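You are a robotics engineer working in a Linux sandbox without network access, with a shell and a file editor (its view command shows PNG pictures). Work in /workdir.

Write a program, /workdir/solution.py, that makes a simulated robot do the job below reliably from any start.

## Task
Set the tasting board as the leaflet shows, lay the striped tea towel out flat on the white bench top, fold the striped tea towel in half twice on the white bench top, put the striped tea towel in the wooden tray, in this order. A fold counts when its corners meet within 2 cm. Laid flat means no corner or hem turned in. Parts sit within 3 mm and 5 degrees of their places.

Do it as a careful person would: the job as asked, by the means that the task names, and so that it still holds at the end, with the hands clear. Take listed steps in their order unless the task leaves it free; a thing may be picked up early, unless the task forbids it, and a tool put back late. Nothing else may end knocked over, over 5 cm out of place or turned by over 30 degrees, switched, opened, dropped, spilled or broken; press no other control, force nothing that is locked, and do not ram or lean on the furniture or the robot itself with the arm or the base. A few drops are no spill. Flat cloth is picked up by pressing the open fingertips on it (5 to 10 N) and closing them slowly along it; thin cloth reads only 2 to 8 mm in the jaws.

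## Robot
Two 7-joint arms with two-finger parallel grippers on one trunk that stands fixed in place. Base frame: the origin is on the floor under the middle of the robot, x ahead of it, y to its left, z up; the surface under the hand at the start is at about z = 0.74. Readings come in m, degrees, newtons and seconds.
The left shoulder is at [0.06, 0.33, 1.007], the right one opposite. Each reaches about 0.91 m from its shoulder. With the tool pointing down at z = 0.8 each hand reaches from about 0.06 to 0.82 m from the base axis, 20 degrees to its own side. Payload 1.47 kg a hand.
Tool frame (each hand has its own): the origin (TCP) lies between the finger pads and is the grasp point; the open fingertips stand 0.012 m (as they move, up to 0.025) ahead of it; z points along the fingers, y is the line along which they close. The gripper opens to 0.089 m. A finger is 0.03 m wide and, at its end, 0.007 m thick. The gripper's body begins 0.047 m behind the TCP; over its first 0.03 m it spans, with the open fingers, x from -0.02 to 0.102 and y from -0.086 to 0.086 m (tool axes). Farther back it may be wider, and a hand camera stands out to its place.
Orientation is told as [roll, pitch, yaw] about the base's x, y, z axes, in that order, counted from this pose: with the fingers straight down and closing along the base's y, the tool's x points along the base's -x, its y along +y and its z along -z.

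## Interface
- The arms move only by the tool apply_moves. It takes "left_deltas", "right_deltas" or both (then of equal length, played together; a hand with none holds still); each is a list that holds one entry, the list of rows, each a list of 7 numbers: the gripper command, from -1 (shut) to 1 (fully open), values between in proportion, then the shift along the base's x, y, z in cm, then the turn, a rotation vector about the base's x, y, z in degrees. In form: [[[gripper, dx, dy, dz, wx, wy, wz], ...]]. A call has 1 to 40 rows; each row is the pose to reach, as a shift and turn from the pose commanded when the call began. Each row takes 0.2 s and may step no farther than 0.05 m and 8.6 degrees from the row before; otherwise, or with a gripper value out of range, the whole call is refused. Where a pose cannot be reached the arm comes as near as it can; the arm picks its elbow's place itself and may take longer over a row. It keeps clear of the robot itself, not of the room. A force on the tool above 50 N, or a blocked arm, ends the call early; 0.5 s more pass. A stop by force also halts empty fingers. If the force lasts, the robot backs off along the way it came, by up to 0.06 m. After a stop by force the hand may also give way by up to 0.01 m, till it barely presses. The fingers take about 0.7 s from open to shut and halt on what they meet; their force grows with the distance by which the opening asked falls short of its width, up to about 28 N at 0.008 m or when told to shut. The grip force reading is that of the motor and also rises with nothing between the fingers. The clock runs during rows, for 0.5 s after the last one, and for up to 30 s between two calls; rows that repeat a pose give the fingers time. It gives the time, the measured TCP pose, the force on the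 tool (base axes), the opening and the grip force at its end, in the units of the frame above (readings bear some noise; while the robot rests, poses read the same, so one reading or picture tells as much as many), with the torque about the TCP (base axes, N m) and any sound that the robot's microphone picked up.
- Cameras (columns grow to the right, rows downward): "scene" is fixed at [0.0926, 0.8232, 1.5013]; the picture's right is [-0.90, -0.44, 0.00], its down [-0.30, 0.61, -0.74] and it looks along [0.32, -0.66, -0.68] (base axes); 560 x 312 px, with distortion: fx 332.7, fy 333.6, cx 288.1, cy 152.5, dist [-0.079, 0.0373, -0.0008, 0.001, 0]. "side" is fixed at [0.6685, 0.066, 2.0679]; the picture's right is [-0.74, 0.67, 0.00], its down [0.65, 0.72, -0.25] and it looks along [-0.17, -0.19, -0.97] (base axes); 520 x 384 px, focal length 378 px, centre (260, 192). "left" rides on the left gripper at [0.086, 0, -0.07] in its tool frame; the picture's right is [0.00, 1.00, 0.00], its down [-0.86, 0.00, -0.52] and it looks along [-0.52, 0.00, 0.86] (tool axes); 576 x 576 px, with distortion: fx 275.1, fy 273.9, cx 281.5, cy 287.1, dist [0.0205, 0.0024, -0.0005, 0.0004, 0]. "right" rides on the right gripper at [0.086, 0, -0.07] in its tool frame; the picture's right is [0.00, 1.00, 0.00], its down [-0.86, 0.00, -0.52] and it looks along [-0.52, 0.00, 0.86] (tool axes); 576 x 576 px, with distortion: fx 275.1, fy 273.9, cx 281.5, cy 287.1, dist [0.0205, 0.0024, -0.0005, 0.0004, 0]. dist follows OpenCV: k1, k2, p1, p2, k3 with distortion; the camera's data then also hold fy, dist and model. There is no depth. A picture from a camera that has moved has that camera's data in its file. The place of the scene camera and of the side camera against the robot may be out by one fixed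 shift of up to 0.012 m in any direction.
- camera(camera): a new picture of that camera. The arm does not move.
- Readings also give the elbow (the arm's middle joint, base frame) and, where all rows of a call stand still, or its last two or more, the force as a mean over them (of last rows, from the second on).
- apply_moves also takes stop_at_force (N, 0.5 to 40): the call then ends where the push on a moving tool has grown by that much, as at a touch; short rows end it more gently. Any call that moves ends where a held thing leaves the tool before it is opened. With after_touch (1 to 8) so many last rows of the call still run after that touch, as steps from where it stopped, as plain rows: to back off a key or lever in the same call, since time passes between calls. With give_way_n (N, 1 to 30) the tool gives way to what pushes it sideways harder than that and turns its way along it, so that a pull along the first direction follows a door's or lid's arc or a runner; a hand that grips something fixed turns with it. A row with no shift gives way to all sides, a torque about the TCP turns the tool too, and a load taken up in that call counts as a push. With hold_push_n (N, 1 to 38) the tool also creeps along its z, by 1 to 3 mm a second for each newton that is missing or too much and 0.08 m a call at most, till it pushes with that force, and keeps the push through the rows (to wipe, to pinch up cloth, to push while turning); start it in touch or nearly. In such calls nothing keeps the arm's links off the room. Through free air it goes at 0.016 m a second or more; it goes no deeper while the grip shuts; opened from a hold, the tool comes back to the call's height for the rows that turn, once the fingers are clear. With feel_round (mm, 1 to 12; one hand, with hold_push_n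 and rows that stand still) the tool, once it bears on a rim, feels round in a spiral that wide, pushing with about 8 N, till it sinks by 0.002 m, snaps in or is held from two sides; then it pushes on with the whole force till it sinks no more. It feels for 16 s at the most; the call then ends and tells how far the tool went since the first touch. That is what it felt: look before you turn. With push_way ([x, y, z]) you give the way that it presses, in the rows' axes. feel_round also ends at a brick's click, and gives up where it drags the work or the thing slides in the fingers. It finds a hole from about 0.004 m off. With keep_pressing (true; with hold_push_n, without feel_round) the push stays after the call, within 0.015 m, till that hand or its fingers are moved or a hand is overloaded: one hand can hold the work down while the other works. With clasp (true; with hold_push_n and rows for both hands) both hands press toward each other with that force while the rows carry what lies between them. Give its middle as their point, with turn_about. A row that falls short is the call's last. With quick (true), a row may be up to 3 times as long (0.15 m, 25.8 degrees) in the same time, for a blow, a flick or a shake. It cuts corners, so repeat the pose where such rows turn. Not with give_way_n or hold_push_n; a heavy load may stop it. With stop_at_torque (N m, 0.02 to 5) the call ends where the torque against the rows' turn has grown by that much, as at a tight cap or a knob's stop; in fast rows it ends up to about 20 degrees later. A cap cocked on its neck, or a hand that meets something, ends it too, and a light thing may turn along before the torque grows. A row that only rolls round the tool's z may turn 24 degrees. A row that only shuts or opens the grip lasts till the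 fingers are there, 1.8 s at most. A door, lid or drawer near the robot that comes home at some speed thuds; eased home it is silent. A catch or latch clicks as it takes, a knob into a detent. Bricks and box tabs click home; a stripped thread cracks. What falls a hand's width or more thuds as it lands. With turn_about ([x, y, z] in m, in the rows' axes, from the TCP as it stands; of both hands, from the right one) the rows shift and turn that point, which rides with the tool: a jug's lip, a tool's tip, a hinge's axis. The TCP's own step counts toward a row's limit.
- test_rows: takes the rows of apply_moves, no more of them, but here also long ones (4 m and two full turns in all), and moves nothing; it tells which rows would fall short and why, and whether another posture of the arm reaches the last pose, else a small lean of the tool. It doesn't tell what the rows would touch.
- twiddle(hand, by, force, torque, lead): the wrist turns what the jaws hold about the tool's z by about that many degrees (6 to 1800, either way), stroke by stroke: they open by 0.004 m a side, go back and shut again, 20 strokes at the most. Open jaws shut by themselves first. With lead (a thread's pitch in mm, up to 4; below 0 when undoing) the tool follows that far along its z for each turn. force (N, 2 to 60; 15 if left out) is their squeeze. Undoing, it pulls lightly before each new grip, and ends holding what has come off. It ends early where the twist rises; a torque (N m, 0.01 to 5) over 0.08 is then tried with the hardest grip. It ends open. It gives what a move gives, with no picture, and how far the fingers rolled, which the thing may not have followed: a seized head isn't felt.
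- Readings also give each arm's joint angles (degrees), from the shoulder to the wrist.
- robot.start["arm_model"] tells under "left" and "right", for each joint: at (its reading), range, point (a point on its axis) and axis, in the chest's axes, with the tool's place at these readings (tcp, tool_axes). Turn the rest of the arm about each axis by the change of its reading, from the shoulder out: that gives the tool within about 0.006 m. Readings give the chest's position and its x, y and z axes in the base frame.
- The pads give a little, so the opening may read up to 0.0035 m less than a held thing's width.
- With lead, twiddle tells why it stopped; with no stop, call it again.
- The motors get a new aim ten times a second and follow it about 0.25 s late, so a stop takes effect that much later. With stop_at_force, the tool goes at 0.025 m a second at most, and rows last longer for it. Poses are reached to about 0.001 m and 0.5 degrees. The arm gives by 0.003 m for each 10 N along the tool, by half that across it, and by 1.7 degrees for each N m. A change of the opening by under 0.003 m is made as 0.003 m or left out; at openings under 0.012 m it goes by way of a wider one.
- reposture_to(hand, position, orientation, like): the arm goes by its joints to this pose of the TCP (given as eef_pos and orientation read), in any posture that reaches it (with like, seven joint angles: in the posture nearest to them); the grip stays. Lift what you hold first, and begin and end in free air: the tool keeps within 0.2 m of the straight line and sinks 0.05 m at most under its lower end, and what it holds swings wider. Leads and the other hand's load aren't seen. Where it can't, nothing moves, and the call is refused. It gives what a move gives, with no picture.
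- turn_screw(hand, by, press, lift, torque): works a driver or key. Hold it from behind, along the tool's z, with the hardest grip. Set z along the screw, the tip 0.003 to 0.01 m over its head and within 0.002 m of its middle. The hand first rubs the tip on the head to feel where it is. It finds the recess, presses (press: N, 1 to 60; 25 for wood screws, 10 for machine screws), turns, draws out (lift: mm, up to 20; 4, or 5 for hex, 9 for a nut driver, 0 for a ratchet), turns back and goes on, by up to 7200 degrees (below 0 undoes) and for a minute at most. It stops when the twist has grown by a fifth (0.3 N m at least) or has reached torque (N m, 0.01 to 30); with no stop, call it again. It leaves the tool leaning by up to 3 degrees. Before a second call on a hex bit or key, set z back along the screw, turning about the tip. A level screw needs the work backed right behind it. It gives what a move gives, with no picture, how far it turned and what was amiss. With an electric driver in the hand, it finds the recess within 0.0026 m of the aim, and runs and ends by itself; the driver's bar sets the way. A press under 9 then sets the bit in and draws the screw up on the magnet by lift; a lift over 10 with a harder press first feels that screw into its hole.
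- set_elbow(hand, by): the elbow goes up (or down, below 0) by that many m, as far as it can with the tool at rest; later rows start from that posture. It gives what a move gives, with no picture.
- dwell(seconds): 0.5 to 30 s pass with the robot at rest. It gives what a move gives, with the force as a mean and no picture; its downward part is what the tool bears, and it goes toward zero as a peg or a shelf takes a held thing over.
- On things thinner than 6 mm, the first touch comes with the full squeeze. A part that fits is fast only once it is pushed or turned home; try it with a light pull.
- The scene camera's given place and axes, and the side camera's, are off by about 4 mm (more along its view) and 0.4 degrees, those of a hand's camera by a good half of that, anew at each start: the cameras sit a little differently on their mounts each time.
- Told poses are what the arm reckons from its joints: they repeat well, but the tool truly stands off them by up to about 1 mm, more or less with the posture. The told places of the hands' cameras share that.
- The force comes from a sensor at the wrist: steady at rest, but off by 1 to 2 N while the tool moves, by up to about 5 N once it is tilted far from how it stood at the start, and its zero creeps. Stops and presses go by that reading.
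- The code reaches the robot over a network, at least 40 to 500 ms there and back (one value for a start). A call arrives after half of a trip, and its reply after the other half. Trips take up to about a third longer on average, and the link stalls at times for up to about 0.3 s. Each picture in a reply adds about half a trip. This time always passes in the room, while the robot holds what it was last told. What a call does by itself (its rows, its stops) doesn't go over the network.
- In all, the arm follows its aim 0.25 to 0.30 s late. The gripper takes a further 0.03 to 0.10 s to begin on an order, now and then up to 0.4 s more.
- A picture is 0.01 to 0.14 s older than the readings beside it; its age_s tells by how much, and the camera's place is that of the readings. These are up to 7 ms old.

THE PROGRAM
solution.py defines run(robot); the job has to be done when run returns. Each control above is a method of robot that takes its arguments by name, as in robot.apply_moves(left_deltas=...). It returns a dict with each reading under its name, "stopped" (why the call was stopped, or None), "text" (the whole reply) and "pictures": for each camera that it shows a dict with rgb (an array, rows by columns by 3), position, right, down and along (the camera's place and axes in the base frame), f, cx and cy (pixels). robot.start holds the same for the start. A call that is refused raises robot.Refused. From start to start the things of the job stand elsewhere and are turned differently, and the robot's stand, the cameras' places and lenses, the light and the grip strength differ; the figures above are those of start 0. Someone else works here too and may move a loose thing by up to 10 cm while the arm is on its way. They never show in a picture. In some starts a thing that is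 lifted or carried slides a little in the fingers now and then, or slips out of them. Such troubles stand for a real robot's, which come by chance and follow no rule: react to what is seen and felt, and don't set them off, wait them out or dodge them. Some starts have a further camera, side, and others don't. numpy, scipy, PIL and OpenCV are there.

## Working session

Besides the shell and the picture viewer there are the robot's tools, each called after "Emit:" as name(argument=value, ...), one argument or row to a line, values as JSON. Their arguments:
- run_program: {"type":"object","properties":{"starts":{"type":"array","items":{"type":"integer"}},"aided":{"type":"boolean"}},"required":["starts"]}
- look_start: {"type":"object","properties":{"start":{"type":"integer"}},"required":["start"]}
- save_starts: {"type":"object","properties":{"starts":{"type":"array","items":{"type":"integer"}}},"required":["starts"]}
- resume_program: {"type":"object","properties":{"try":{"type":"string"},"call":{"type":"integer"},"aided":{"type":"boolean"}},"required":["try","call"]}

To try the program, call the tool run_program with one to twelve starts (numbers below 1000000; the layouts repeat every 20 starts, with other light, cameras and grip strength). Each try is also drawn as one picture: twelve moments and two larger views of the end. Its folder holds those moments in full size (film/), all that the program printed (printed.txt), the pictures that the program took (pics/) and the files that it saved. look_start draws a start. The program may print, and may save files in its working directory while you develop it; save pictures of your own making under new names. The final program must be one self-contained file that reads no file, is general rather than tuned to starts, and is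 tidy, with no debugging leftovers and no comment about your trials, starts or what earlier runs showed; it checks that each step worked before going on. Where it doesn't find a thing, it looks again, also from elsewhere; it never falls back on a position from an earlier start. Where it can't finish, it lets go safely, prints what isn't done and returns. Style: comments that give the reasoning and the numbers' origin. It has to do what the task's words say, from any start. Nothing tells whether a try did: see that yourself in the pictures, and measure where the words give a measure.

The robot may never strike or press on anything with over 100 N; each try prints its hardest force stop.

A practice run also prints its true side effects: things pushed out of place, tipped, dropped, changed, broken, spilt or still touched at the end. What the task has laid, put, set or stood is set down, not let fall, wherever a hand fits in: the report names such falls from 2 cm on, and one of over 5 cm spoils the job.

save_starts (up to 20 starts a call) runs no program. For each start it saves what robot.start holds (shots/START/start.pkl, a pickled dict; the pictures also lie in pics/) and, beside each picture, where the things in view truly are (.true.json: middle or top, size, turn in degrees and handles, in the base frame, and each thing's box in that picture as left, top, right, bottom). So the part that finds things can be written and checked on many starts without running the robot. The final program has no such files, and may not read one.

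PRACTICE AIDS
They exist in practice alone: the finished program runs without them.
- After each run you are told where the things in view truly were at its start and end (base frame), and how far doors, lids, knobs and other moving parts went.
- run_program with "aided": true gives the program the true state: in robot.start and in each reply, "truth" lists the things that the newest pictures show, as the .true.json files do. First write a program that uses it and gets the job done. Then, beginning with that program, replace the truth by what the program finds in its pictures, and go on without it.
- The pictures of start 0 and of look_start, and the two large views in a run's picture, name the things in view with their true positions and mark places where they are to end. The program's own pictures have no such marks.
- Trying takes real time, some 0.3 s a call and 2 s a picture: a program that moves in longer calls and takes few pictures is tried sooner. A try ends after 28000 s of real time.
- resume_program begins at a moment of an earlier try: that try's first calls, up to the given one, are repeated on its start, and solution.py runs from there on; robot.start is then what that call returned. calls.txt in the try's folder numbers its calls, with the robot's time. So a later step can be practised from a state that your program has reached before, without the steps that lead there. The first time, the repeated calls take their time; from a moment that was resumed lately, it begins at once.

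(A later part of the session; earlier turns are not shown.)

```bash
cd /workdir && cat src/80_fold.py
```

```text
# ---------------------------------------------------------------------------- folding the towel

ONCE_FOLDED, TWICE_FOLDED = np.array([0.197, 0.293]), np.array([0.143, 0.197])   # as their blue measures
# A fold is drawn along the bench as it is lowered, so that its free ends trail. These are the
# hands' distances from the end and their heights; the ends at first only brush the ground.
FIRST_TRACK = ((0.24, 0.2), (0.18, 0.155), (0.048, 0.035), (0.013, 0.006), (0.0, 0.006))
SECOND_TRACK = ((0.26, 0.14), (0.245, 0.124), (0.17, 0.114), (0.14, 0.098), (0.048, 0.03), (0.013, 0.006), (0.0, 0.006))
TRAY_TRACK = ((0.21, 0.155), (0.19, 0.12), (0.11, 0.11), (0.095, 0.085), (0.04, 0.035), (0.012, 0.013), (0.0, 0.013))
# Where a pile bends up into the jaws, its bottom layer has the longest way and ends up short.
# Fingers that point back by this many degrees take nearly half of that bend out.
ROLL = 40.0
STRIP = 0.04   # of the folded towel, that the jaws take to carry it


class TowelFolder:
    """Each fold is made by pinching both ends of the crease and lifting: the halves fall together."""

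    def __init__(self, spreader):
        self.spreader, self.bench = spreader, spreader.bench
        self.arms, self.hands = spreader.arms, spreader.hands

    def calibrate(self, middle):
        """Sees the flat towel from three sides; that tells how the right camera sits."""
        self.arms.mount["right"] = np.zeros(6)
        views = [self.spreader.see("right", middle, z, yaw) for yaw, z in ((180, 1.08), (270, 1.13), (90, 1.13))]
        if not all(v.found and v.is_spread for v in views):
            raise Failed("the towel no longer lies flat")
        self.arms.mount["right"], corners = fit_mount([(v.plan.pic, v.quadrangle()) for v in views], BENCH_Z + 0.002)
        log('mount',self.arms.mount['right']); dcorners(self,corners)
        return corners

    def square_up(self, corners):
        """Hanging by one diagonal leaves the weave askew; a pull on the other one rights it."""
        for _ in range(3):
            short, long = sorted((corners[0::2], corners[1::2]), key=lambda ends: dist(*ends))
            lack = dist(*long) - dist(*short)
            log('LOOK lack',lack,tsum(self.spreader))
            if lack < 0.007:
                break
            ends = dict(zip(HANDS, sorted(short, key=lambda c: -c[1])))
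            out = {h: unit(ends[h] - ends[OTHER[h]]) for h in HANDS}
            shifts = {h: lack / 2 * out[h] for h in HANDS}
            insets = np.arange(0.045, 0.15, 0.015)
            poses = {h: self.hands.sliding_pose(h, ends[h] - np.outer(insets, out[h]), shifts[h]) for h in HANDS}
            if not all(poses.values()) or room_between(*poses.values()) < 0.015:
                break
            self.hands.slide(poses, shifts)
            corners = self.spreader.look().quadrangle()
        return corners

    def plan_line(self, line, gap):
        way = direction(line.heading)
        spots = dict(zip(HANDS, (line.middle + line.span / 2 * way, line.middle - line.span / 2 * way)))
        poses = self.hands.plan({h: self.hands.pinch_choices(h, xy, [line.heading + line.flips[h]], gap)
                                 for h, xy in spots.items()})
        if not poses:
            raise Failed("the towel's middle is out of reach")
        return poses

    def lay_crease(self, stations, way, by):
        """Takes the held crease through these poses, and lets it go so that it falls this way."""
        self.hands.follow(stations[:1], step=0.025)
        self.arms.settle(stations[0])
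        rel=frame(self,None,-way,left_of(way)); rel('hanging'); log(*[self.arms.gap(h) for h in stations[0]])
        self.hands.follow(stations[1:], step=0.017, rest=1)
        self.arms.grip({h: 0.02 for h in stations[0]})
        ahead = {h: p.but(xy=p.xy + by * way, gap=0.02) for h, p in stations[-1].items()}
        self.arms.move({h: [in_reach(h, p.but(z=p.z + up)) for up in (0.02, 0.07)] for h, p in ahead.items()}, step=0.015)
        rel('off')

    def fold_first(self, corners):
        """Lays the short hems together, and leaves the towel turned so that both hands can fold it again."""
        near_right, far_right, far_left, near_left = corners
        left, right = (near_left + far_left) / 2, (near_right + far_right) / 2
        line = Line((left + right) / 2, heading(left - right), dist(left, right) - 2 * FROM_ACROSS, dict.fromkeys(HANDS, 0.0))
        self.hands.pinch(self.plan_line(line, 0.05))
        self.hands.follow([line.holding(0.82), line.holding(0.985)], step=0.025, rest=1)
        way, origin = direction(240.0), self.spreader.origin
        end = origin + (max(0.19, 0.485 - origin[0]), max(0.19, -0.25 - origin[1])) + 0.085 * way
        self.lay_crease([line.but(middle=end - back * way, heading=150.0).holding(TOUCH_Z + up)
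                         for back, up in FIRST_TRACK], way, 0.025)

    def fold_second(self, view):
        """Lays the long edges together. Gives the way in which the new crease lies."""
        plan = Plan(view.plan.pic, BENCH_Z + 0.006, view.centre, 0.25)
        shape = TowelView(plan).rectangle()
        out = shape.axes[0] * np.sign(shape.axes[0, 1])
        across, half = left_of(out), shape.size[0] / 2
        rel=frame(self,shape.xy+half*out,-across,out); rel('before')
        # A stripe's edge runs along the very middle, and there alone both layers crease as one.
        spine, hem = (stripe_edge(plan, shape.xy + along * out, across) for along in (0.019 - half, half - 0.021))
        line = Line((spine + hem) / 2, heading(hem - spine), dist(spine, hem), {"left": 180.0, "right": 0.0})
        poses = {h: p.but(z=p.z + 0.002) for h, p in self.plan_line(line, 0.052).items()}
        self.hands.approach({h: p.but(z=p.z + 0.035) for h, p in poses.items()})
        for tries_left in (2, 1, 0):
            poses = {h: p.but(xy=stripe_edge(Plan(self.arms.picture(h), plan.z, p.xy, 0.03), p.xy, across))
                     for h, p in poses.items()}
            log('own',*[round(-1e3*(p.xy-shape.xy)@across,1) for p in poses.values()])
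            self.arms.move({h: p.but(z=p.z + 0.008) for h, p in poses.items()}, step=0.012, rest=1)
            # Closing first at the old crease, where the layers are joined, keeps them together.
            self.hands.gather(poses, push=8, lag=2); rel('shut'); big(self.arms,'3%d'%tries_left); big(self.arms,'3%d'%tries_left,'right')
            # A clean pleat of two layers reads 3.5 to 5.5 mm; a thicker one loses the lower layer.
            if not tries_left or all(self.arms.gap(h) < 0.0068 for h in HANDS):
                break
            self.hands.unpinch({h: p.gap for h, p in poses.items()})
            self.arms.move({h: p.but(z=p.z + 0.045) for h, p in poses.items()}, step=0.015, rest=2); rel('again')
        self.hands.follow([line.holding(0.82), line.holding(0.935)], step=0.025, rest=1)
        way, origin = direction(150.0), self.spreader.origin
        end = origin + (max(0.127, 0.44 - origin[0]), 0.226)
        self.lay_crease([line.but(middle=end - back * way, heading=60.0).holding(TOUCH_Z + up, -ROLL * way)
                         for back, up in SECOND_TRACK], way, 0.03)
        return way

    def carry(self, shape, way):
        """Takes the folded towel by its crease, which lies this way, and draws it into the tray."""
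        out = shape.axes[0] * np.sign(shape.axes[0] @ way)
        # A white stripe may hide the crease's edge, so the spot is measured from the free edge.
        free = TOWEL_WIDTH / 2 + 0.002 - STRIP
        spot = shape.xy + (free - shape.size[0] / 2) * out
        yaw = wind("right", spot, heading(out) + 90.0)
        self.hands.scoop("right", Pin(spot, -out, yaw, 0.0045), STRIP + 0.012)
        self.hands.follow([{"right": in_reach("right", Pose(spot - back * out, TOUCH_Z + up, yaw, gap=0.0))}
                           for back, up in ((0.005, 0.03), (0.04, 0.09), (0.06, free + 0.05))], step=0.02, rest=1)
        tray = self.bench.tray
        along = tray.axes[0] * np.sign(tray.axes[0, 1])
        yaw += wrap(heading(along) - heading(out))
        self.lay_crease([{"right": in_reach("right", Pose(tray.xy + (0.065 - back) * along, TOUCH_Z + up, yaw, -ROLL * along, 0.0))}
                         for back, up in TRAY_TRACK], along, 0.04)
```

```bash
cd /workdir && cat src/60_cloth.py
```

```text
# ---------------------------------------------------------------------------- holding cloth

TOUCH_Z = 0.7665      # the TCP's height with nearly shut fingertips on a layer of cloth
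HANG_Z = 1.18         # the towel's length hangs free from here
HOLDING = 0.0013      # empty jaws read less, a doubled layer 0.002 or more
PINCH_GAP = 0.048     # a narrower strip is too stiff to buckle up between the fingers
OTHER = {"left": "right", "right": "left"}
PARKED = {"left": Pose((0.33, 0.55), 1.02, 200), "right": Pose((0.36, -0.6), 1.02, 160)}
PARKED_JOINTS = [-40, -15, 0, 125, 0, 72, 0]   # the elbow straight above the line of the arm


class Line:
    """Two hands on a line, with their fingers closing across it.

    The heading points from the right hand to the left; flips: each hand's yaw against it.
    """

    def __init__(self, middle, heading, span, flips):
        self.middle, self.heading, self.span, self.flips = np.array(middle), heading, span, flips

    @classmethod
    def through(cls, poses, flips):
        left, right = poses["left"].xy, poses["right"].xy
        return cls((left + right) / 2, wrap(heading(left - right) - 90.0) + 90.0, dist(left, right), flips)

    def but(self, **changes):
        return Line(**{**vars(self), **changes})

    def holding(self, z, lean=(0.0, 0.0)):
        """Shut hands with this lean, and as little more as reach and the room between them call for."""
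        way = direction(self.heading)
        for splay in range(0, 31, 5):
            poses = {}
            for hand, side in zip(HANDS, (1, -1)):
                xy = self.middle + side * self.span / 2 * way
                apart = splay * unit(0.7 * unit(xy - SHOULDER[hand]) - side * way)
                yaw = within_turn(hand, xy, self.heading + self.flips[hand])
                poses[hand] = in_reach(hand, Pose(xy, z, yaw, lean + apart, 0.0))
            if room_between(*poses.values()) > 0.012:
                break
        return poses


def within_turn(hand, xy, yaw):
    """The nearest yaw that keeps the last joint (175 degrees each way) off its stops."""
    return np.clip(yaw, mid_yaw(hand, xy) - 162, mid_yaw(hand, xy) + 162)


class Pin:
    """The inner fingertip holds cloth down at a spot, this much higher than the outer one."""

    def __init__(self, spot, inward, yaw, higher, pitch=(0.0, 0.0)):
        self.spot, self.inward, self.yaw, self.higher = spot, inward, yaw, higher
        self.pitch = np.array(pitch)

    def pose(self, gap):
        roll, tip = np.arcsin(self.higher / (max(gap, 0.01) + 0.007)), fingertip(gap)
        xy = self.spot - (tip * np.sin(roll) + gap / 2 * np.cos(roll)) * self.inward
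        z = BENCH_Z + self.higher + tip * np.cos(roll) - gap / 2 * np.sin(roll)
        return Pose(xy - tip * np.radians(self.pitch), z + 0.0002 * np.linalg.norm(self.pitch), self.yaw,
                    np.degrees(roll) * self.inward + self.pitch, gap)


def moved(pose, start, end):
    """The pose, changed as from start to end."""
    return Pose(*(p + b - a for p, a, b in zip(pose._fields(), start._fields(), end._fields()))).but(gap=end.gap)


class ClothHands:
    """Pinching, lifting and laying cloth."""

    def __init__(self, bench):
        self.bench, self.arms = bench, bench.arms

    @property
    def holders(self):
        return [h for h in HANDS if self.arms.pose[h].gap == 0.0 and self.arms.gap(h) >= HOLDING]

    def pinch_choices(self, hand, spot, yaws, gap=PINCH_GAP):
        """The poses that can pinch a spot, each with its cost; the best yaws come first.

        The hand may pitch, but not roll: that would lift one finger off the cloth.
        """
        choices = []
        for rank, yaw in enumerate(yaws):
            for pitch in (0, 7, -7, 14, -14, 21, -21, 28, -28):
                pose = Pose(spot, TOUCH_Z + 0.0002 * abs(pitch), wind(hand, spot, yaw), pitch * direction(yaw), gap)
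                if (pose.yaw == within_turn(hand, spot, pose.yaw) and spot[0] > self.bench.edge + 0.012
                        and NEAREST < stretch(hand, pose) < FARTHEST + 0.012
                        and self.bench.clearance(hand_points(pose)) > 0.003):
                    choices.append((abs(pitch) + 4 * rank, pose))
        return sorted(choices, key=lambda c: c[0])

    def plan(self, choices):
        """The cheapest poses that leave room between the hands; None if there are none."""
        both = [choices.get(h, [(0.0, self.arms.pose[h])])[:30] for h in HANDS]
        for _, left, right in sorted(((a + b, l, r) for a, l in both[0] for b, r in both[1]),
                                     key=lambda plan: plan[0]):
            if room_between(left, right) > 0.015:
                return {h: p for h, p in zip(HANDS, (left, right)) if h in choices}
        return None

    def approach(self, poses):
        """Each hand turns to its yaw while it is still well apart from the other one."""
        goals = {**self.arms.pose, **poses}
        for hand in sorted(poses, reverse=True):
            away = 0.06 * unit(goals[hand].xy - goals[OTHER[hand]].xy)
            self.bench.travel({hand: poses[hand].but(xy=poses[hand].xy + away, z=0.9)})
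        if not self.arms.move({h: [p.but(z=0.85), p.but(z=p.z + 0.012)] for h, p in poses.items()},
                              step=0.025, rest=1):
            raise Failed("a hand did not get to the cloth")

    def pinch(self, poses):
        self.approach(poses)
        self.gather(poses)

    def gather(self, poses, push=7, lag=0):
        """Presses the open fingertips on the cloth and shuts them slowly along it."""
        for _ in range(3):
            # The fingers are only told a row at a time if the rows differ in place, too.
            closing = [1, 1, 1, 1, 0.85, 0.7, 0.55, 0.4, 0.25, 0, 0, 0]
            shares = {"left": [1] * lag + closing, "right": closing + [0] * lag}
            self.arms.play({h: [self.arms.pose[h].but(gap=poses[h].gap * share,
                                                      xy=self.arms.pose[h].xy + (0.0002 * (k % 2) * (k > 3), 0))
                                for k, share in enumerate(shares[h])] for h in poses}, hold_push_n=push)
            log('pinched',*[self.arms.gap(h) for h in poses])
            poses = {h: p.but(gap=p.gap + 0.008) for h, p in poses.items() if h not in self.holders}
            if not poses:
                return
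            self.arms.move({h: p.but(z=p.z + 0.012, gap=0.0) for h, p in poses.items()})
            self.arms.grip({h: p.gap for h, p in poses.items()})
        raise Failed("the cloth could not be pinched")

    def unpinch(self, gaps):
        """Opens the fingers along the cloth, which draws their pleats flat again."""
        self.arms.play({h: [self.arms.pose[h].but(gap=gap * share, xy=self.arms.pose[h].xy + (0.0002 * (k % 2), 0))
                            for k, share in enumerate((0.25, 0.4, 0.55, 0.7, 0.85, 1, 1.1, 1.1))]
                        for h, gap in gaps.items()}, hold_push_n=6)

    def press(self, hand, pin, gaps, push):
        """Sets the pin down. Gives the rows that keep it there while the jaws go through these gaps."""
        first = pin.pose(gaps[0])
        self.approach({hand: first.but(z=first.z - 0.004)})
        self.arms.play({hand: [self.arms.pose[hand]] * 10}, hold_push_n=push)
        path = [moved(self.arms.pose[hand], first, pin.pose(gap)) for gap in gaps]
        # The arm follows a row later than the fingers do.
        return [pose.but(gap=gap) for pose, gap in zip(path + path[-1:], [gaps[0], *gaps])]

    def scoop(self, hand, pin, gap):
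        """One fingertip holds a pile down, while the other pushes its edge up into the jaws.

        A pinch from above takes the lower layers only by chance; this takes them all.
        """
        arms, push = self.arms, 16
        rows = self.press(hand, pin, np.linspace(gap, 0.008, int(gap / 0.0045)), push)
        rows += [rows[-1].but(xy=rows[-1].xy + 0.002 * pin.inward, gap=0.0)] * 2
        for _ in range(4):
            if arms.play({hand: rows}, hold_push_n=push):
                break
            # As the cloth buckles, the robot may take it for lost and stop.
            log('stop',arms.gap(hand))
            rows = rows[-max(2, sum(p.gap < arms.gap(hand) for p in rows)):]
            rows = [arms.pose[hand].but(z=rows[0].z - 0.001, gap=max(arms.gap(hand) - 0.0005, 0.0))] * 3 + rows
        log('scooped',arms.gap(hand))

    def wipe(self, hand, pin):
        """One fingertip holds the cloth down, while the other sweeps out just over it."""
        rows = self.press(hand, pin, np.linspace(0.014, 0.086, 17), 8)
        self.arms.play({hand: [p.but(xy=p.xy + (0.0002 * (k % 2), 0)) for k, p in enumerate(rows)]}, hold_push_n=8)
        self.arms.move(self.raised([hand], 0.05), step=0.02)

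    def follow(self, stations, step=0.03, rest=0, **options):
        """Takes the holding hands through these poses, and checks that they still have the cloth."""
        self.arms.move({h: [s[h] for s in stations] for h in stations[0]}, step, 7.0, rest, **options)
        if any(self.arms.gap(h) < HOLDING for h in stations[0]):
            log('SLIPPED',*[self.arms.gap(h) for h in stations[0]])
            raise Failed("the cloth slipped from the fingers")
        if not options and any(dist(self.arms.pose[h].pos, p.pos) > 0.05 for h, p in stations[-1].items()):
            raise Failed("an arm was held up")

    def clear(self, poses):
        """These poses, each raised till the hand could open there without touching anything."""
        poses = dict(poses)
        for hand in poses:
            while self.bench.clearance(hand_points(poses[hand].but(gap=0.045))) < 0.006:
                poses[hand] = poses[hand].but(z=poses[hand].z + 0.005)
        return poses

    def raised(self, hands, by):
        return {h: in_reach(h, self.arms.pose[h].but(z=self.arms.pose[h].z + by)) for h in hands}

    def release(self, hands, gap=0.045):
        self.arms.grip({h: gap for h in hands})
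        self.arms.move(self.raised(hands, 0.04), step=0.02)

    def sliding_pose(self, hand, spots, shift):
        """Fingertips on the first of these spots from which they can go on freely; or None."""
        for xy in spots:
            ends = [in_reach(hand, Pose(at, TOUCH_Z, mid_yaw(hand, xy), gap=0.03)) for at in (xy, xy + shift)]
            pose = max(ends, key=lambda p: np.linalg.norm(p.lean))
            lowest = hand_points(pose)[:, 2].min()
            pose = pose.but(xy=xy - 0.02 * pose.axes[:2, 2], z=pose.z + BENCH_Z - lowest - 0.004)
            if all(self.bench.clearance(hand_points(pose) + (*(t * shift), 0.0)) > 0.008 for t in (0, 0.5, 1)):
                return pose
        return None

    def slide(self, poses, shifts):
        """Presses the fingertips on flat cloth and draws it along the bench."""
        self.approach(poses)
        self.arms.play({h: [self.arms.pose[h].but(xy=self.arms.pose[h].xy + t * shifts[h])
                            for t in (0, 0, 0, *np.linspace(0, 1, 10), 1)] for h in poses}, hold_push_n=4)
        self.arms.move(self.raised(poses, 0.04), step=0.02)

    def park(self, hand):
        """Takes an empty hand out of the other one's way and view."""
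        pose = self.arms.pose[hand]
        if dist(pose.xy, PARKED[hand].xy) > 0.01:
            away = 0.07 * unit(pose.xy - self.arms.pose[OTHER[hand]].xy)
            self.bench.travel({hand: pose.but(xy=pose.xy + away, z=max(pose.z, 0.95))})
            self.bench.travel({hand: PARKED[hand]})
        if self.arms.elbow_is_out(hand):
            self.arms.repose(hand, PARKED_JOINTS)
```

```bash
cd /workdir && cat src/70_towel.py
```

```text
# ---------------------------------------------------------------------------- laying the towel out

# A pinch raises a pleat. At a corner it is made this far in from the edge that it runs along
# and from the other one, so that both fingertips bear fully on the cloth.
FROM_ALONG, FROM_ACROSS = 0.028, 0.019

# The hand's yaw against the hands' line at which the cloth is not twisted, when they hold a
# diagonal and when they hold a short hem; at_corner: it has pinched a corner that lay open.
Grip = namedtuple("Grip", "flip hem_flip at_corner")


# What a flat towel may seem to lack at its four corners, along a side, in length and in width.
# A corner that is turned in by one centimetre shows 9 mm or more.
FLAT_WITHIN = np.array([0.0075] * 4 + [0.008, 0.011, 0.012])


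class TowelSpreader:
    def __init__(self, bench):
        self.bench, self.arms, self.hands = bench, bench.arms, ClothHands(bench)
        # The towel has room only with its length along x, in the lane between tray and board.
        # Places on the bench count from the lane's near right corner.
        self.origin = np.array([bench.edge + 0.018, bench.tray.corners[:, 1].max()])
        width = bench.board.corners[:, 1].min() - self.origin[1]
        self.middle = min(width / 2, 0.185)
        self.lane = self.origin + (TOWEL_LENGTH / 2, self.middle)
        self.grips = {}      # of the hands that hold, in the order of taking hold
        self.tried = []      # the places at which the towel has been picked up
        self.diagonals = 0   # how often it has been laid down by one

    def see(self, hand, middle, z=1.14, yaw=180):
        if self.arms.elbow_is_out(hand):
            self.hands.park(hand)
        pic = self.bench.look_at(hand, middle - 0.03 * direction(yaw), z, yaw)
        return TowelView(Plan(pic, BENCH_Z + 0.002, middle, 0.4))

    def look(self):
        """The whole towel from above, wherever it is."""
        self.bench.rise(HANDS)
        self.hands.park("left")
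        middle, z, view = self.lane, 1.14, None
        for aside in ((-0.1, 0.25), (0.0, -0.3), (-0.15, 0.0), (0.0, 0.0)):
            seen = self.see("right", middle, z)
            view = seen if seen.found else view
            if seen.found and seen.whole:
                break
            middle, z = seen.centre if seen.found else self.lane + aside, 1.17
        if view is None:
            raise Failed("the towel was not found")
        dlook(self,view)
        return view

    def spread_out(self):
        """Lays the towel flat, and gives the view that shows it so."""
        flawed, by_hem = 0, False
        for _ in range(16):
            if self.arms.reply['clock']>PAR['tmax']: break
            try:
                view = self.look()
                if view.is_spread:
                    view = self.wipe_corners(view)
                if view.is_spread:
                    log('faults',np.round(1e3*view.drawn_in()))
                    # Pinches leave creases, so a trace of a curl has to be borne in the end.
                    if (view.drawn_in() < FLAT_WITHIN * (1 + 0.15 * max(flawed - 1, 0))).all():
                        return view
                    flawed += 1
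                # A hem that did not spread the towel was a fold. What stays tucked under comes
                # to the top when the towel is turned over.
                hems = self.short_hems(view) if view.is_spread or not by_hem else []
                lay = self.lay_away if view.is_spread and by_hem and flawed % 2 == 0 else self.lay_out
                by_hem = any(self.lay_from(*hem, lay) for hem in hems)
                if not by_hem:
                    self.unfurl(view)
            except Failed as e:
                log('EXC',e)
                by_hem = False
            self.put_down()
        raise Failed("the towel does not lie flat")

    def wipe_corners(self, view):
        """Wipes out the corners that are turned in. Gives the view after that."""
        corners, wiped = view.quadrangle(), False
        for k, lack in enumerate(view.drawn_in()[:4]):
            inward = unit(unit(corners[k - 1] - corners[k]) + unit(corners[k - 3] - corners[k]))
            # A flap's tip lies as far inside its fold as the corner's place is outside.
            spot = corners[k] + (2 * lack + 0.032) * inward
            for hand in sorted(HANDS, key=lambda h: dist(SHOULDER[h], spot)) if FLAT_WITHIN[k] < lack < 0.045 else []:
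                yaws = sorted((heading(inward) + 90, heading(inward) - 90), key=lambda y: abs(wrap(y - mid_yaw(hand, spot))))
                choices = self.hands.pinch_choices(hand, spot - 0.045 * inward, yaws, FULL_GAP)
                if choices:
                    pose = choices[0][1]
                    log('WIPE',k,hand[0],lack)
                    self.hands.park(OTHER[hand])
                    self.hands.wipe(hand, Pin(spot, inward, pose.yaw, -0.002, pose.lean))
                    wiped = True
                    break
        return self.look() if wiped else view

    def short_hems(self, view):
        """The hems that can be taken: left corner, right corner and the way the towel runs from them."""
        hems = []
        if view.is_spread:
            shape = view.rectangle()
            side = shape.axes[1] * np.sign(shape.axes[1, 0])
            corners = sorted(sorted(shape.corners, key=lambda c: c[0])[:2], key=lambda c: -c[1])
            for k, hem in enumerate((-left_of(side), left_of(side))):
                # A corner that is turned in is taken where the cloth now ends.
                tip = view.outline[np.argmin((view.outline - corners[k]) @ (side + hem))]
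                corners[k] = corners[k] if dist(tip, corners[k]) < 0.006 else tip
            hems.append((*corners, side))
        tips = [t for t in view.tips() if t.is_open]
        return hems + [(a.xy, b.xy, unit(a.side + b.side)) for a in tips for b in tips
                       if a.xy[1] > b.xy[1] and a.ends_hem_at(b.xy, 0.27) and b.ends_hem_at(a.xy, 0.27)]

    def lay_from(self, left, right, side, lay):
        """Takes a hem by its corners and lays the towel down so. False if they are out of reach."""
        way = left_of(side) * np.sign(left_of(side) @ (left - right))
        spots = {"left": left - FROM_ACROSS * way, "right": right + FROM_ACROSS * way}
        poses = self.hands.plan({h: self.hands.pinch_choices(h, xy + FROM_ALONG * side, [heading(way), heading(-way)])
                                 for h, xy in spots.items()})
        if poses:
            log('HEM',lay.__name__); dwhich(self,left,right)
            self.hands.pinch(poses)
            flips = {h: 180.0 * (abs(wrap(p.yaw - heading(way))) > 90) for h, p in poses.items()}
            lay(self.lift(Line.through(poses, flips)))
        return bool(poses)

    def unfurl(self, view):
        """Goes hand over hand from corner to corner, and lays the towel down from a short hem.

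        What hangs lowest from any spot is a corner, and from a corner it is the opposite one.
        Held by that diagonal and laid down, the towel shows its other two corners.
        """
        self.take_first(view)
        for count in range(4):
            if not self.trail(*self.grips):
                return
            line = self.draw_taut({h: g.flip for h, g in self.grips.items()})
            # Between the grips at two corners, a long edge measures 0.35 and the diagonal 0.43.
            if line.span > (0.335 if all(g.at_corner for g in self.grips.values()) else 0.385):
                break
            older, newer = self.grips
            worse = newer if count == 0 and self.grips[older].at_corner else older
            self.hands.follow([line.but(middle=self.lane, span=min(line.span, 0.2)).holding(HANG_Z + 0.03)], 0.04)
            self.let_go(worse)
        else:
            return
        if self.lay_diagonal(line):
            line = self.draw_taut({h: g.hem_flip for h, g in self.grips.items()})
            if line.span < 0.29 and all(g.at_corner for g in self.grips.values()):
                self.lay_out(line)
            elif line.span < 0.29:
                self.lay_away(line)

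    def let_go(self, hand):
        self.hands.release([hand])
        del self.grips[hand]

    def take(self, hand, tip, toward, depth=0.022):
        """Pinches a tip, with the pleat pointing toward where the other hand is to hold.

        Of the two triangles that hang from a diagonal, the one beside a pleat curls up. The
        left one is wanted, so at a corner the left hand pleats along the long edge and the
        right hand along the hem. False if the hand cannot get at the tip.
        """
        spot, turns = tip.xy + depth * tip.inward, (0, 20, -20, 40, -40)
        if tip.is_open:
            toward, across = (tip.side, tip.hem) if hand == "left" else (tip.hem, tip.side)
            spot, turns = tip.xy + FROM_ALONG * across + FROM_ACROSS * toward, (0, 10, -10)
        sense = 1 if hand == "right" else -1
        along = heading(sense * toward)
        hem = heading(sense * tip.hem) if tip.is_open else along
        first = along if abs(wrap(along - hem - 45)) < 90 else along + 180
        yaws = [first + flip + turn for flip in (0, 180) for turn in turns]
        poses = self.hands.plan({hand: self.hands.pinch_choices(hand, spot, yaws)})
        if poses:
            log('take',hand[0],round(100*tip.match),'yaw',round(poses[hand].yaw)); dwhich(self,tip.xy)
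            self.hands.pinch(poses)
            flip = 180.0 * (abs(wrap(poses[hand].yaw - along)) > 90)
            # With its camera toward the chest, the hand would have no room at the bench's edge.
            hem_flip = max(wrap(along + flip - hem - 45) + 45, -30.0)
            # What passed for a corner may be a fold's end; its pleat is then twice as thick.
            self.grips[hand] = Grip(flip, hem_flip, tip.is_open and self.arms.gap(hand) < 0.0042)
        return bool(poses)

    def take_first(self, view):
        """Takes the likeliest corner, with the left hand if it reaches: that one is to keep it."""
        self.grips = {}
        tips = sorted(view.tips(), key=lambda t: sum(dist(t.xy, xy) < 0.015 for xy in self.tried[-3:])
                      - t.match - t.is_open - 1.5 * dist(t.xy, view.centre))
        for tip in tips + [Tip(view.centre, direction(0), 0.0)]:
            for hand in HANDS:
                if self.hands.pinch_choices(hand, tip.xy + 0.02 * tip.inward, range(0, 360, 30)):
                    self.hands.park(OTHER[hand])
                    self.tried.append(tip.xy)
                    # Of a heap, the fingers should get no more than the outermost fold.
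                    if self.take(hand, tip, tip.inward, depth=0.012):
                        return
        if self.bench.tray.beside(view.centre) > 0.0:
            raise Failed("the hands cannot get at the towel")
        self.take_from_tray(view)

    def take_from_tray(self, view):
        """Pinches the towel as near its middle as the tray's walls let the hand come."""
        tray = self.bench.tray
        room = tray.size / 2 - 0.06
        spot = tray.xy + np.clip(tray.axes @ (view.centre - tray.xy), -room, room) @ tray.axes
        self.hands.park("left")
        self.hands.pinch({"right": Pose(spot, TOUCH_Z + 0.02, 180.0, gap=PINCH_GAP)})
        self.grips["right"] = Grip(0.0, 0.0, False)

    def trail(self, hand):
        """Hangs the towel from this hand and draws it out; True once the other hand has its end."""
        # The longest free stretch of the bench runs from behind the tray to before the board.
        start, end = self.origin + {"left": [(0.28, 0.12), (0.03, 0.48)], "right": [(0.11, 0.29), (0.42, -0.04)]}[hand]
        pose, other = self.arms.pose[hand], OTHER[hand]
        stations = [{hand: in_reach(hand, pose.but(z=max(pose.z, 0.95)))}]
        for t, z in ((0.0, 1.27), (0.12, 1.21), (0.85, 0.9), (1.0, 0.83)):
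            xy = start + t * (end - start)
            stations.append({hand: in_reach(hand, Pose(xy, z, within_turn(hand, xy, 125.0 + self.grips[hand].flip), gap=0.0))})
        self.hands.park(other)
        self.hands.follow(stations[:2], step=0.04, rest=4)
        self.hands.follow(stations[2:], step=0.04)
        view = self.see(other, start + 0.2 * (end - start))
        log('trail',hand[0]); dlook(self,view)
        tips = [t for t in view.tips() if dist(t.xy, end) > 0.14] if view.found else []
        tips.sort(key=lambda t: -dist(t.xy, end) - 0.05 * t.match - 0.07 * (t.match > 0.86))
        return any(self.take(other, tip, end - tip.xy) for tip in tips[:3])

    def lift(self, line):
        """Lifts the towel with both hands till it hangs free over the lane. Gives their line."""
        held = line.but(middle=self.origin + (0.1, self.middle), heading=90.0, span=max(line.span, 0.18))
        halfway = line.but(middle=(line.middle + held.middle) / 2, heading=(line.heading + 90.0) / 2)
        self.hands.follow([self.hands.raised(HANDS, 0.04)], step=0.02)
        self.hands.follow([halfway.holding(1.03), held.holding(HANG_Z)], step=0.035, rest=2)
        return held

    def draw_taut(self, flips):
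        """Lifts the towel and parts the hands till they feel it pull. Gives their line."""
        line = Line.through(self.arms.pose, flips)
        line = self.lift(line.but(span=line.span - 0.01))
        self.hands.follow([line.but(span=0.49).holding(HANG_Z)], step=0.003, stop_at_force=PAR['taut'])
        log('span',Line.through(self.arms.pose,flips).span,*[h[0]+str(int(flips[h]))+'uc'[int(g.at_corner)] for h,g in self.grips.items()])
        return line.but(span=Line.through(self.arms.pose, flips).span - 0.003)

    def lay(self, line, y, track):
        """Lays the hanging towel down. track: the hands' x in the lane and height over the bench."""
        stations = [self.hands.clear(line.but(middle=self.origin + (x, y)).holding(TOUCH_Z + up)) for x, up in track]
        self.hands.follow(stations[:1], step=0.03, rest=4)
        self.hands.follow(stations[1:])

    def lay_diagonal(self, line):
        """Lays down the two triangles, 0.235 deep, that hang from a diagonal.

        True once the right hand has the tip of the left one; else both hands have let go.
        """
        # The right hand stops above the tray, so that the left tip stays clear of the board.
        deeper = 0.0 if line.span > 0.385 else 0.05
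        self.lay(line, 0.16, [(0.33 + deeper, 0.26 + deeper), (0.25 + deeper, 0.2 + deeper), (0.06, 0.035)])
        self.let_go("right")
        view = self.see("right", self.origin + (0.2, 0.17))
        dlook(self,view)
        self.diagonals += 1
        held = self.arms.pose["left"].xy
        tips = view.tips() if view.found else []
        for tip in tips:
            tip.is_open = tip.match > 0.6 and tip.ends_hem_at(held, 0.15 if tip.match > 0.8 else 0.185)
            if tip.is_open and self.take("right", tip, tip.hem):
                return True
        # A tip that has curled up is known by its place. Pinching it creases it for good, so the
        # other diagonal is tried first.
        tips = [t for t in tips if 0.15 < dist(t.xy, held) < 0.29 and -53 < heading(t.xy - held) < 0]
        tips.sort(key=lambda t: -t.xy @ direction(20) - 0.05 * t.match)
        for tip in tips[:1] if self.diagonals > 1 else []:
            log('by place')
            if self.take("right", tip, unit(held - tip.xy)):
                return True
        self.arms.move(self.hands.clear({"left": in_reach("left", self.arms.pose["left"].but(z=TOUCH_Z + 0.01))}))
        self.let_go("left")
        return False

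    def lay_away(self, line):
        """Draws the free hem up over the bench's edge, which smooths it; it stays within reach."""
        start = max(-0.045, 0.19 - self.origin[0])
        self.lay(line, self.middle - 0.015, [(start, 0.415), (start, 0.345), (0.108, 0.255), (0.338, 0.035), (0.378, 0.008)])
        self.hands.release(HANDS, 0.03)

    def lay_out(self, line):
        """Lays the towel down from a short hem, the free hem first and at the far end.

        Let go on the bench, the held hem would stay pleated. So it is let go beyond the
        bench's edge, where it falls straight, and the towel is then drawn back on.
        """
        self.lay(line, self.middle, [(0.43, 0.385), (0.32, 0.325), (0.03, 0.04), (-0.035, 0.02)])
        self.hands.release(HANDS)
        self.draw_on(self.look())

    def draw_on(self, view):
        """Draws the towel by its far hem till all of it lies on the bench."""
        shape = view.rectangle()
        far = sorted(sorted(shape.corners, key=lambda c: -c[0])[:2], key=lambda c: -c[1])
        shift = np.array([self.origin[0] + TOWEL_LENGTH + 0.002 - np.mean(far, 0)[0], 0.0])
        insets = np.arange(0.045, 0.2, 0.015)
        poses = {h: self.hands.sliding_pose(h, corner + np.outer(insets, unit(shape.xy - corner)), shift)
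                 for h, corner in zip(HANDS, far)}
        if not all(poses.values()) or room_between(*poses.values()) < 0.015:
            poses = {"right": self.hands.sliding_pose("right", np.mean(far, 0) - np.outer(insets - 0.02, (1, 0)), shift)}
        log('slide',shift[0],len(poses))
        if all(poses.values()):
            self.hands.slide(poses, dict.fromkeys(poses, shift))

    def put_down(self):
        """Lowers what the hands still hold over the lane and lets go."""
        holders = self.hands.holders
        if len(holders) == 2:
            self.arms.grip({holders.pop(): 0.045})
        for hand in holders:
            self.bench.rise([OTHER[hand]])
            self.hands.park(OTHER[hand])
            pose = self.arms.pose[hand]
            xy = np.clip(pose.xy, self.lane - (0.1, 0.05), self.lane + (0.1, 0.05))
            self.arms.move({hand: [in_reach(hand, Pose(xy, z, within_turn(hand, xy, pose.yaw), gap=0.0))
                                   for z in (max(pose.z, 0.87), 0.79)]}, step=0.03)
            self.hands.release([hand])
```

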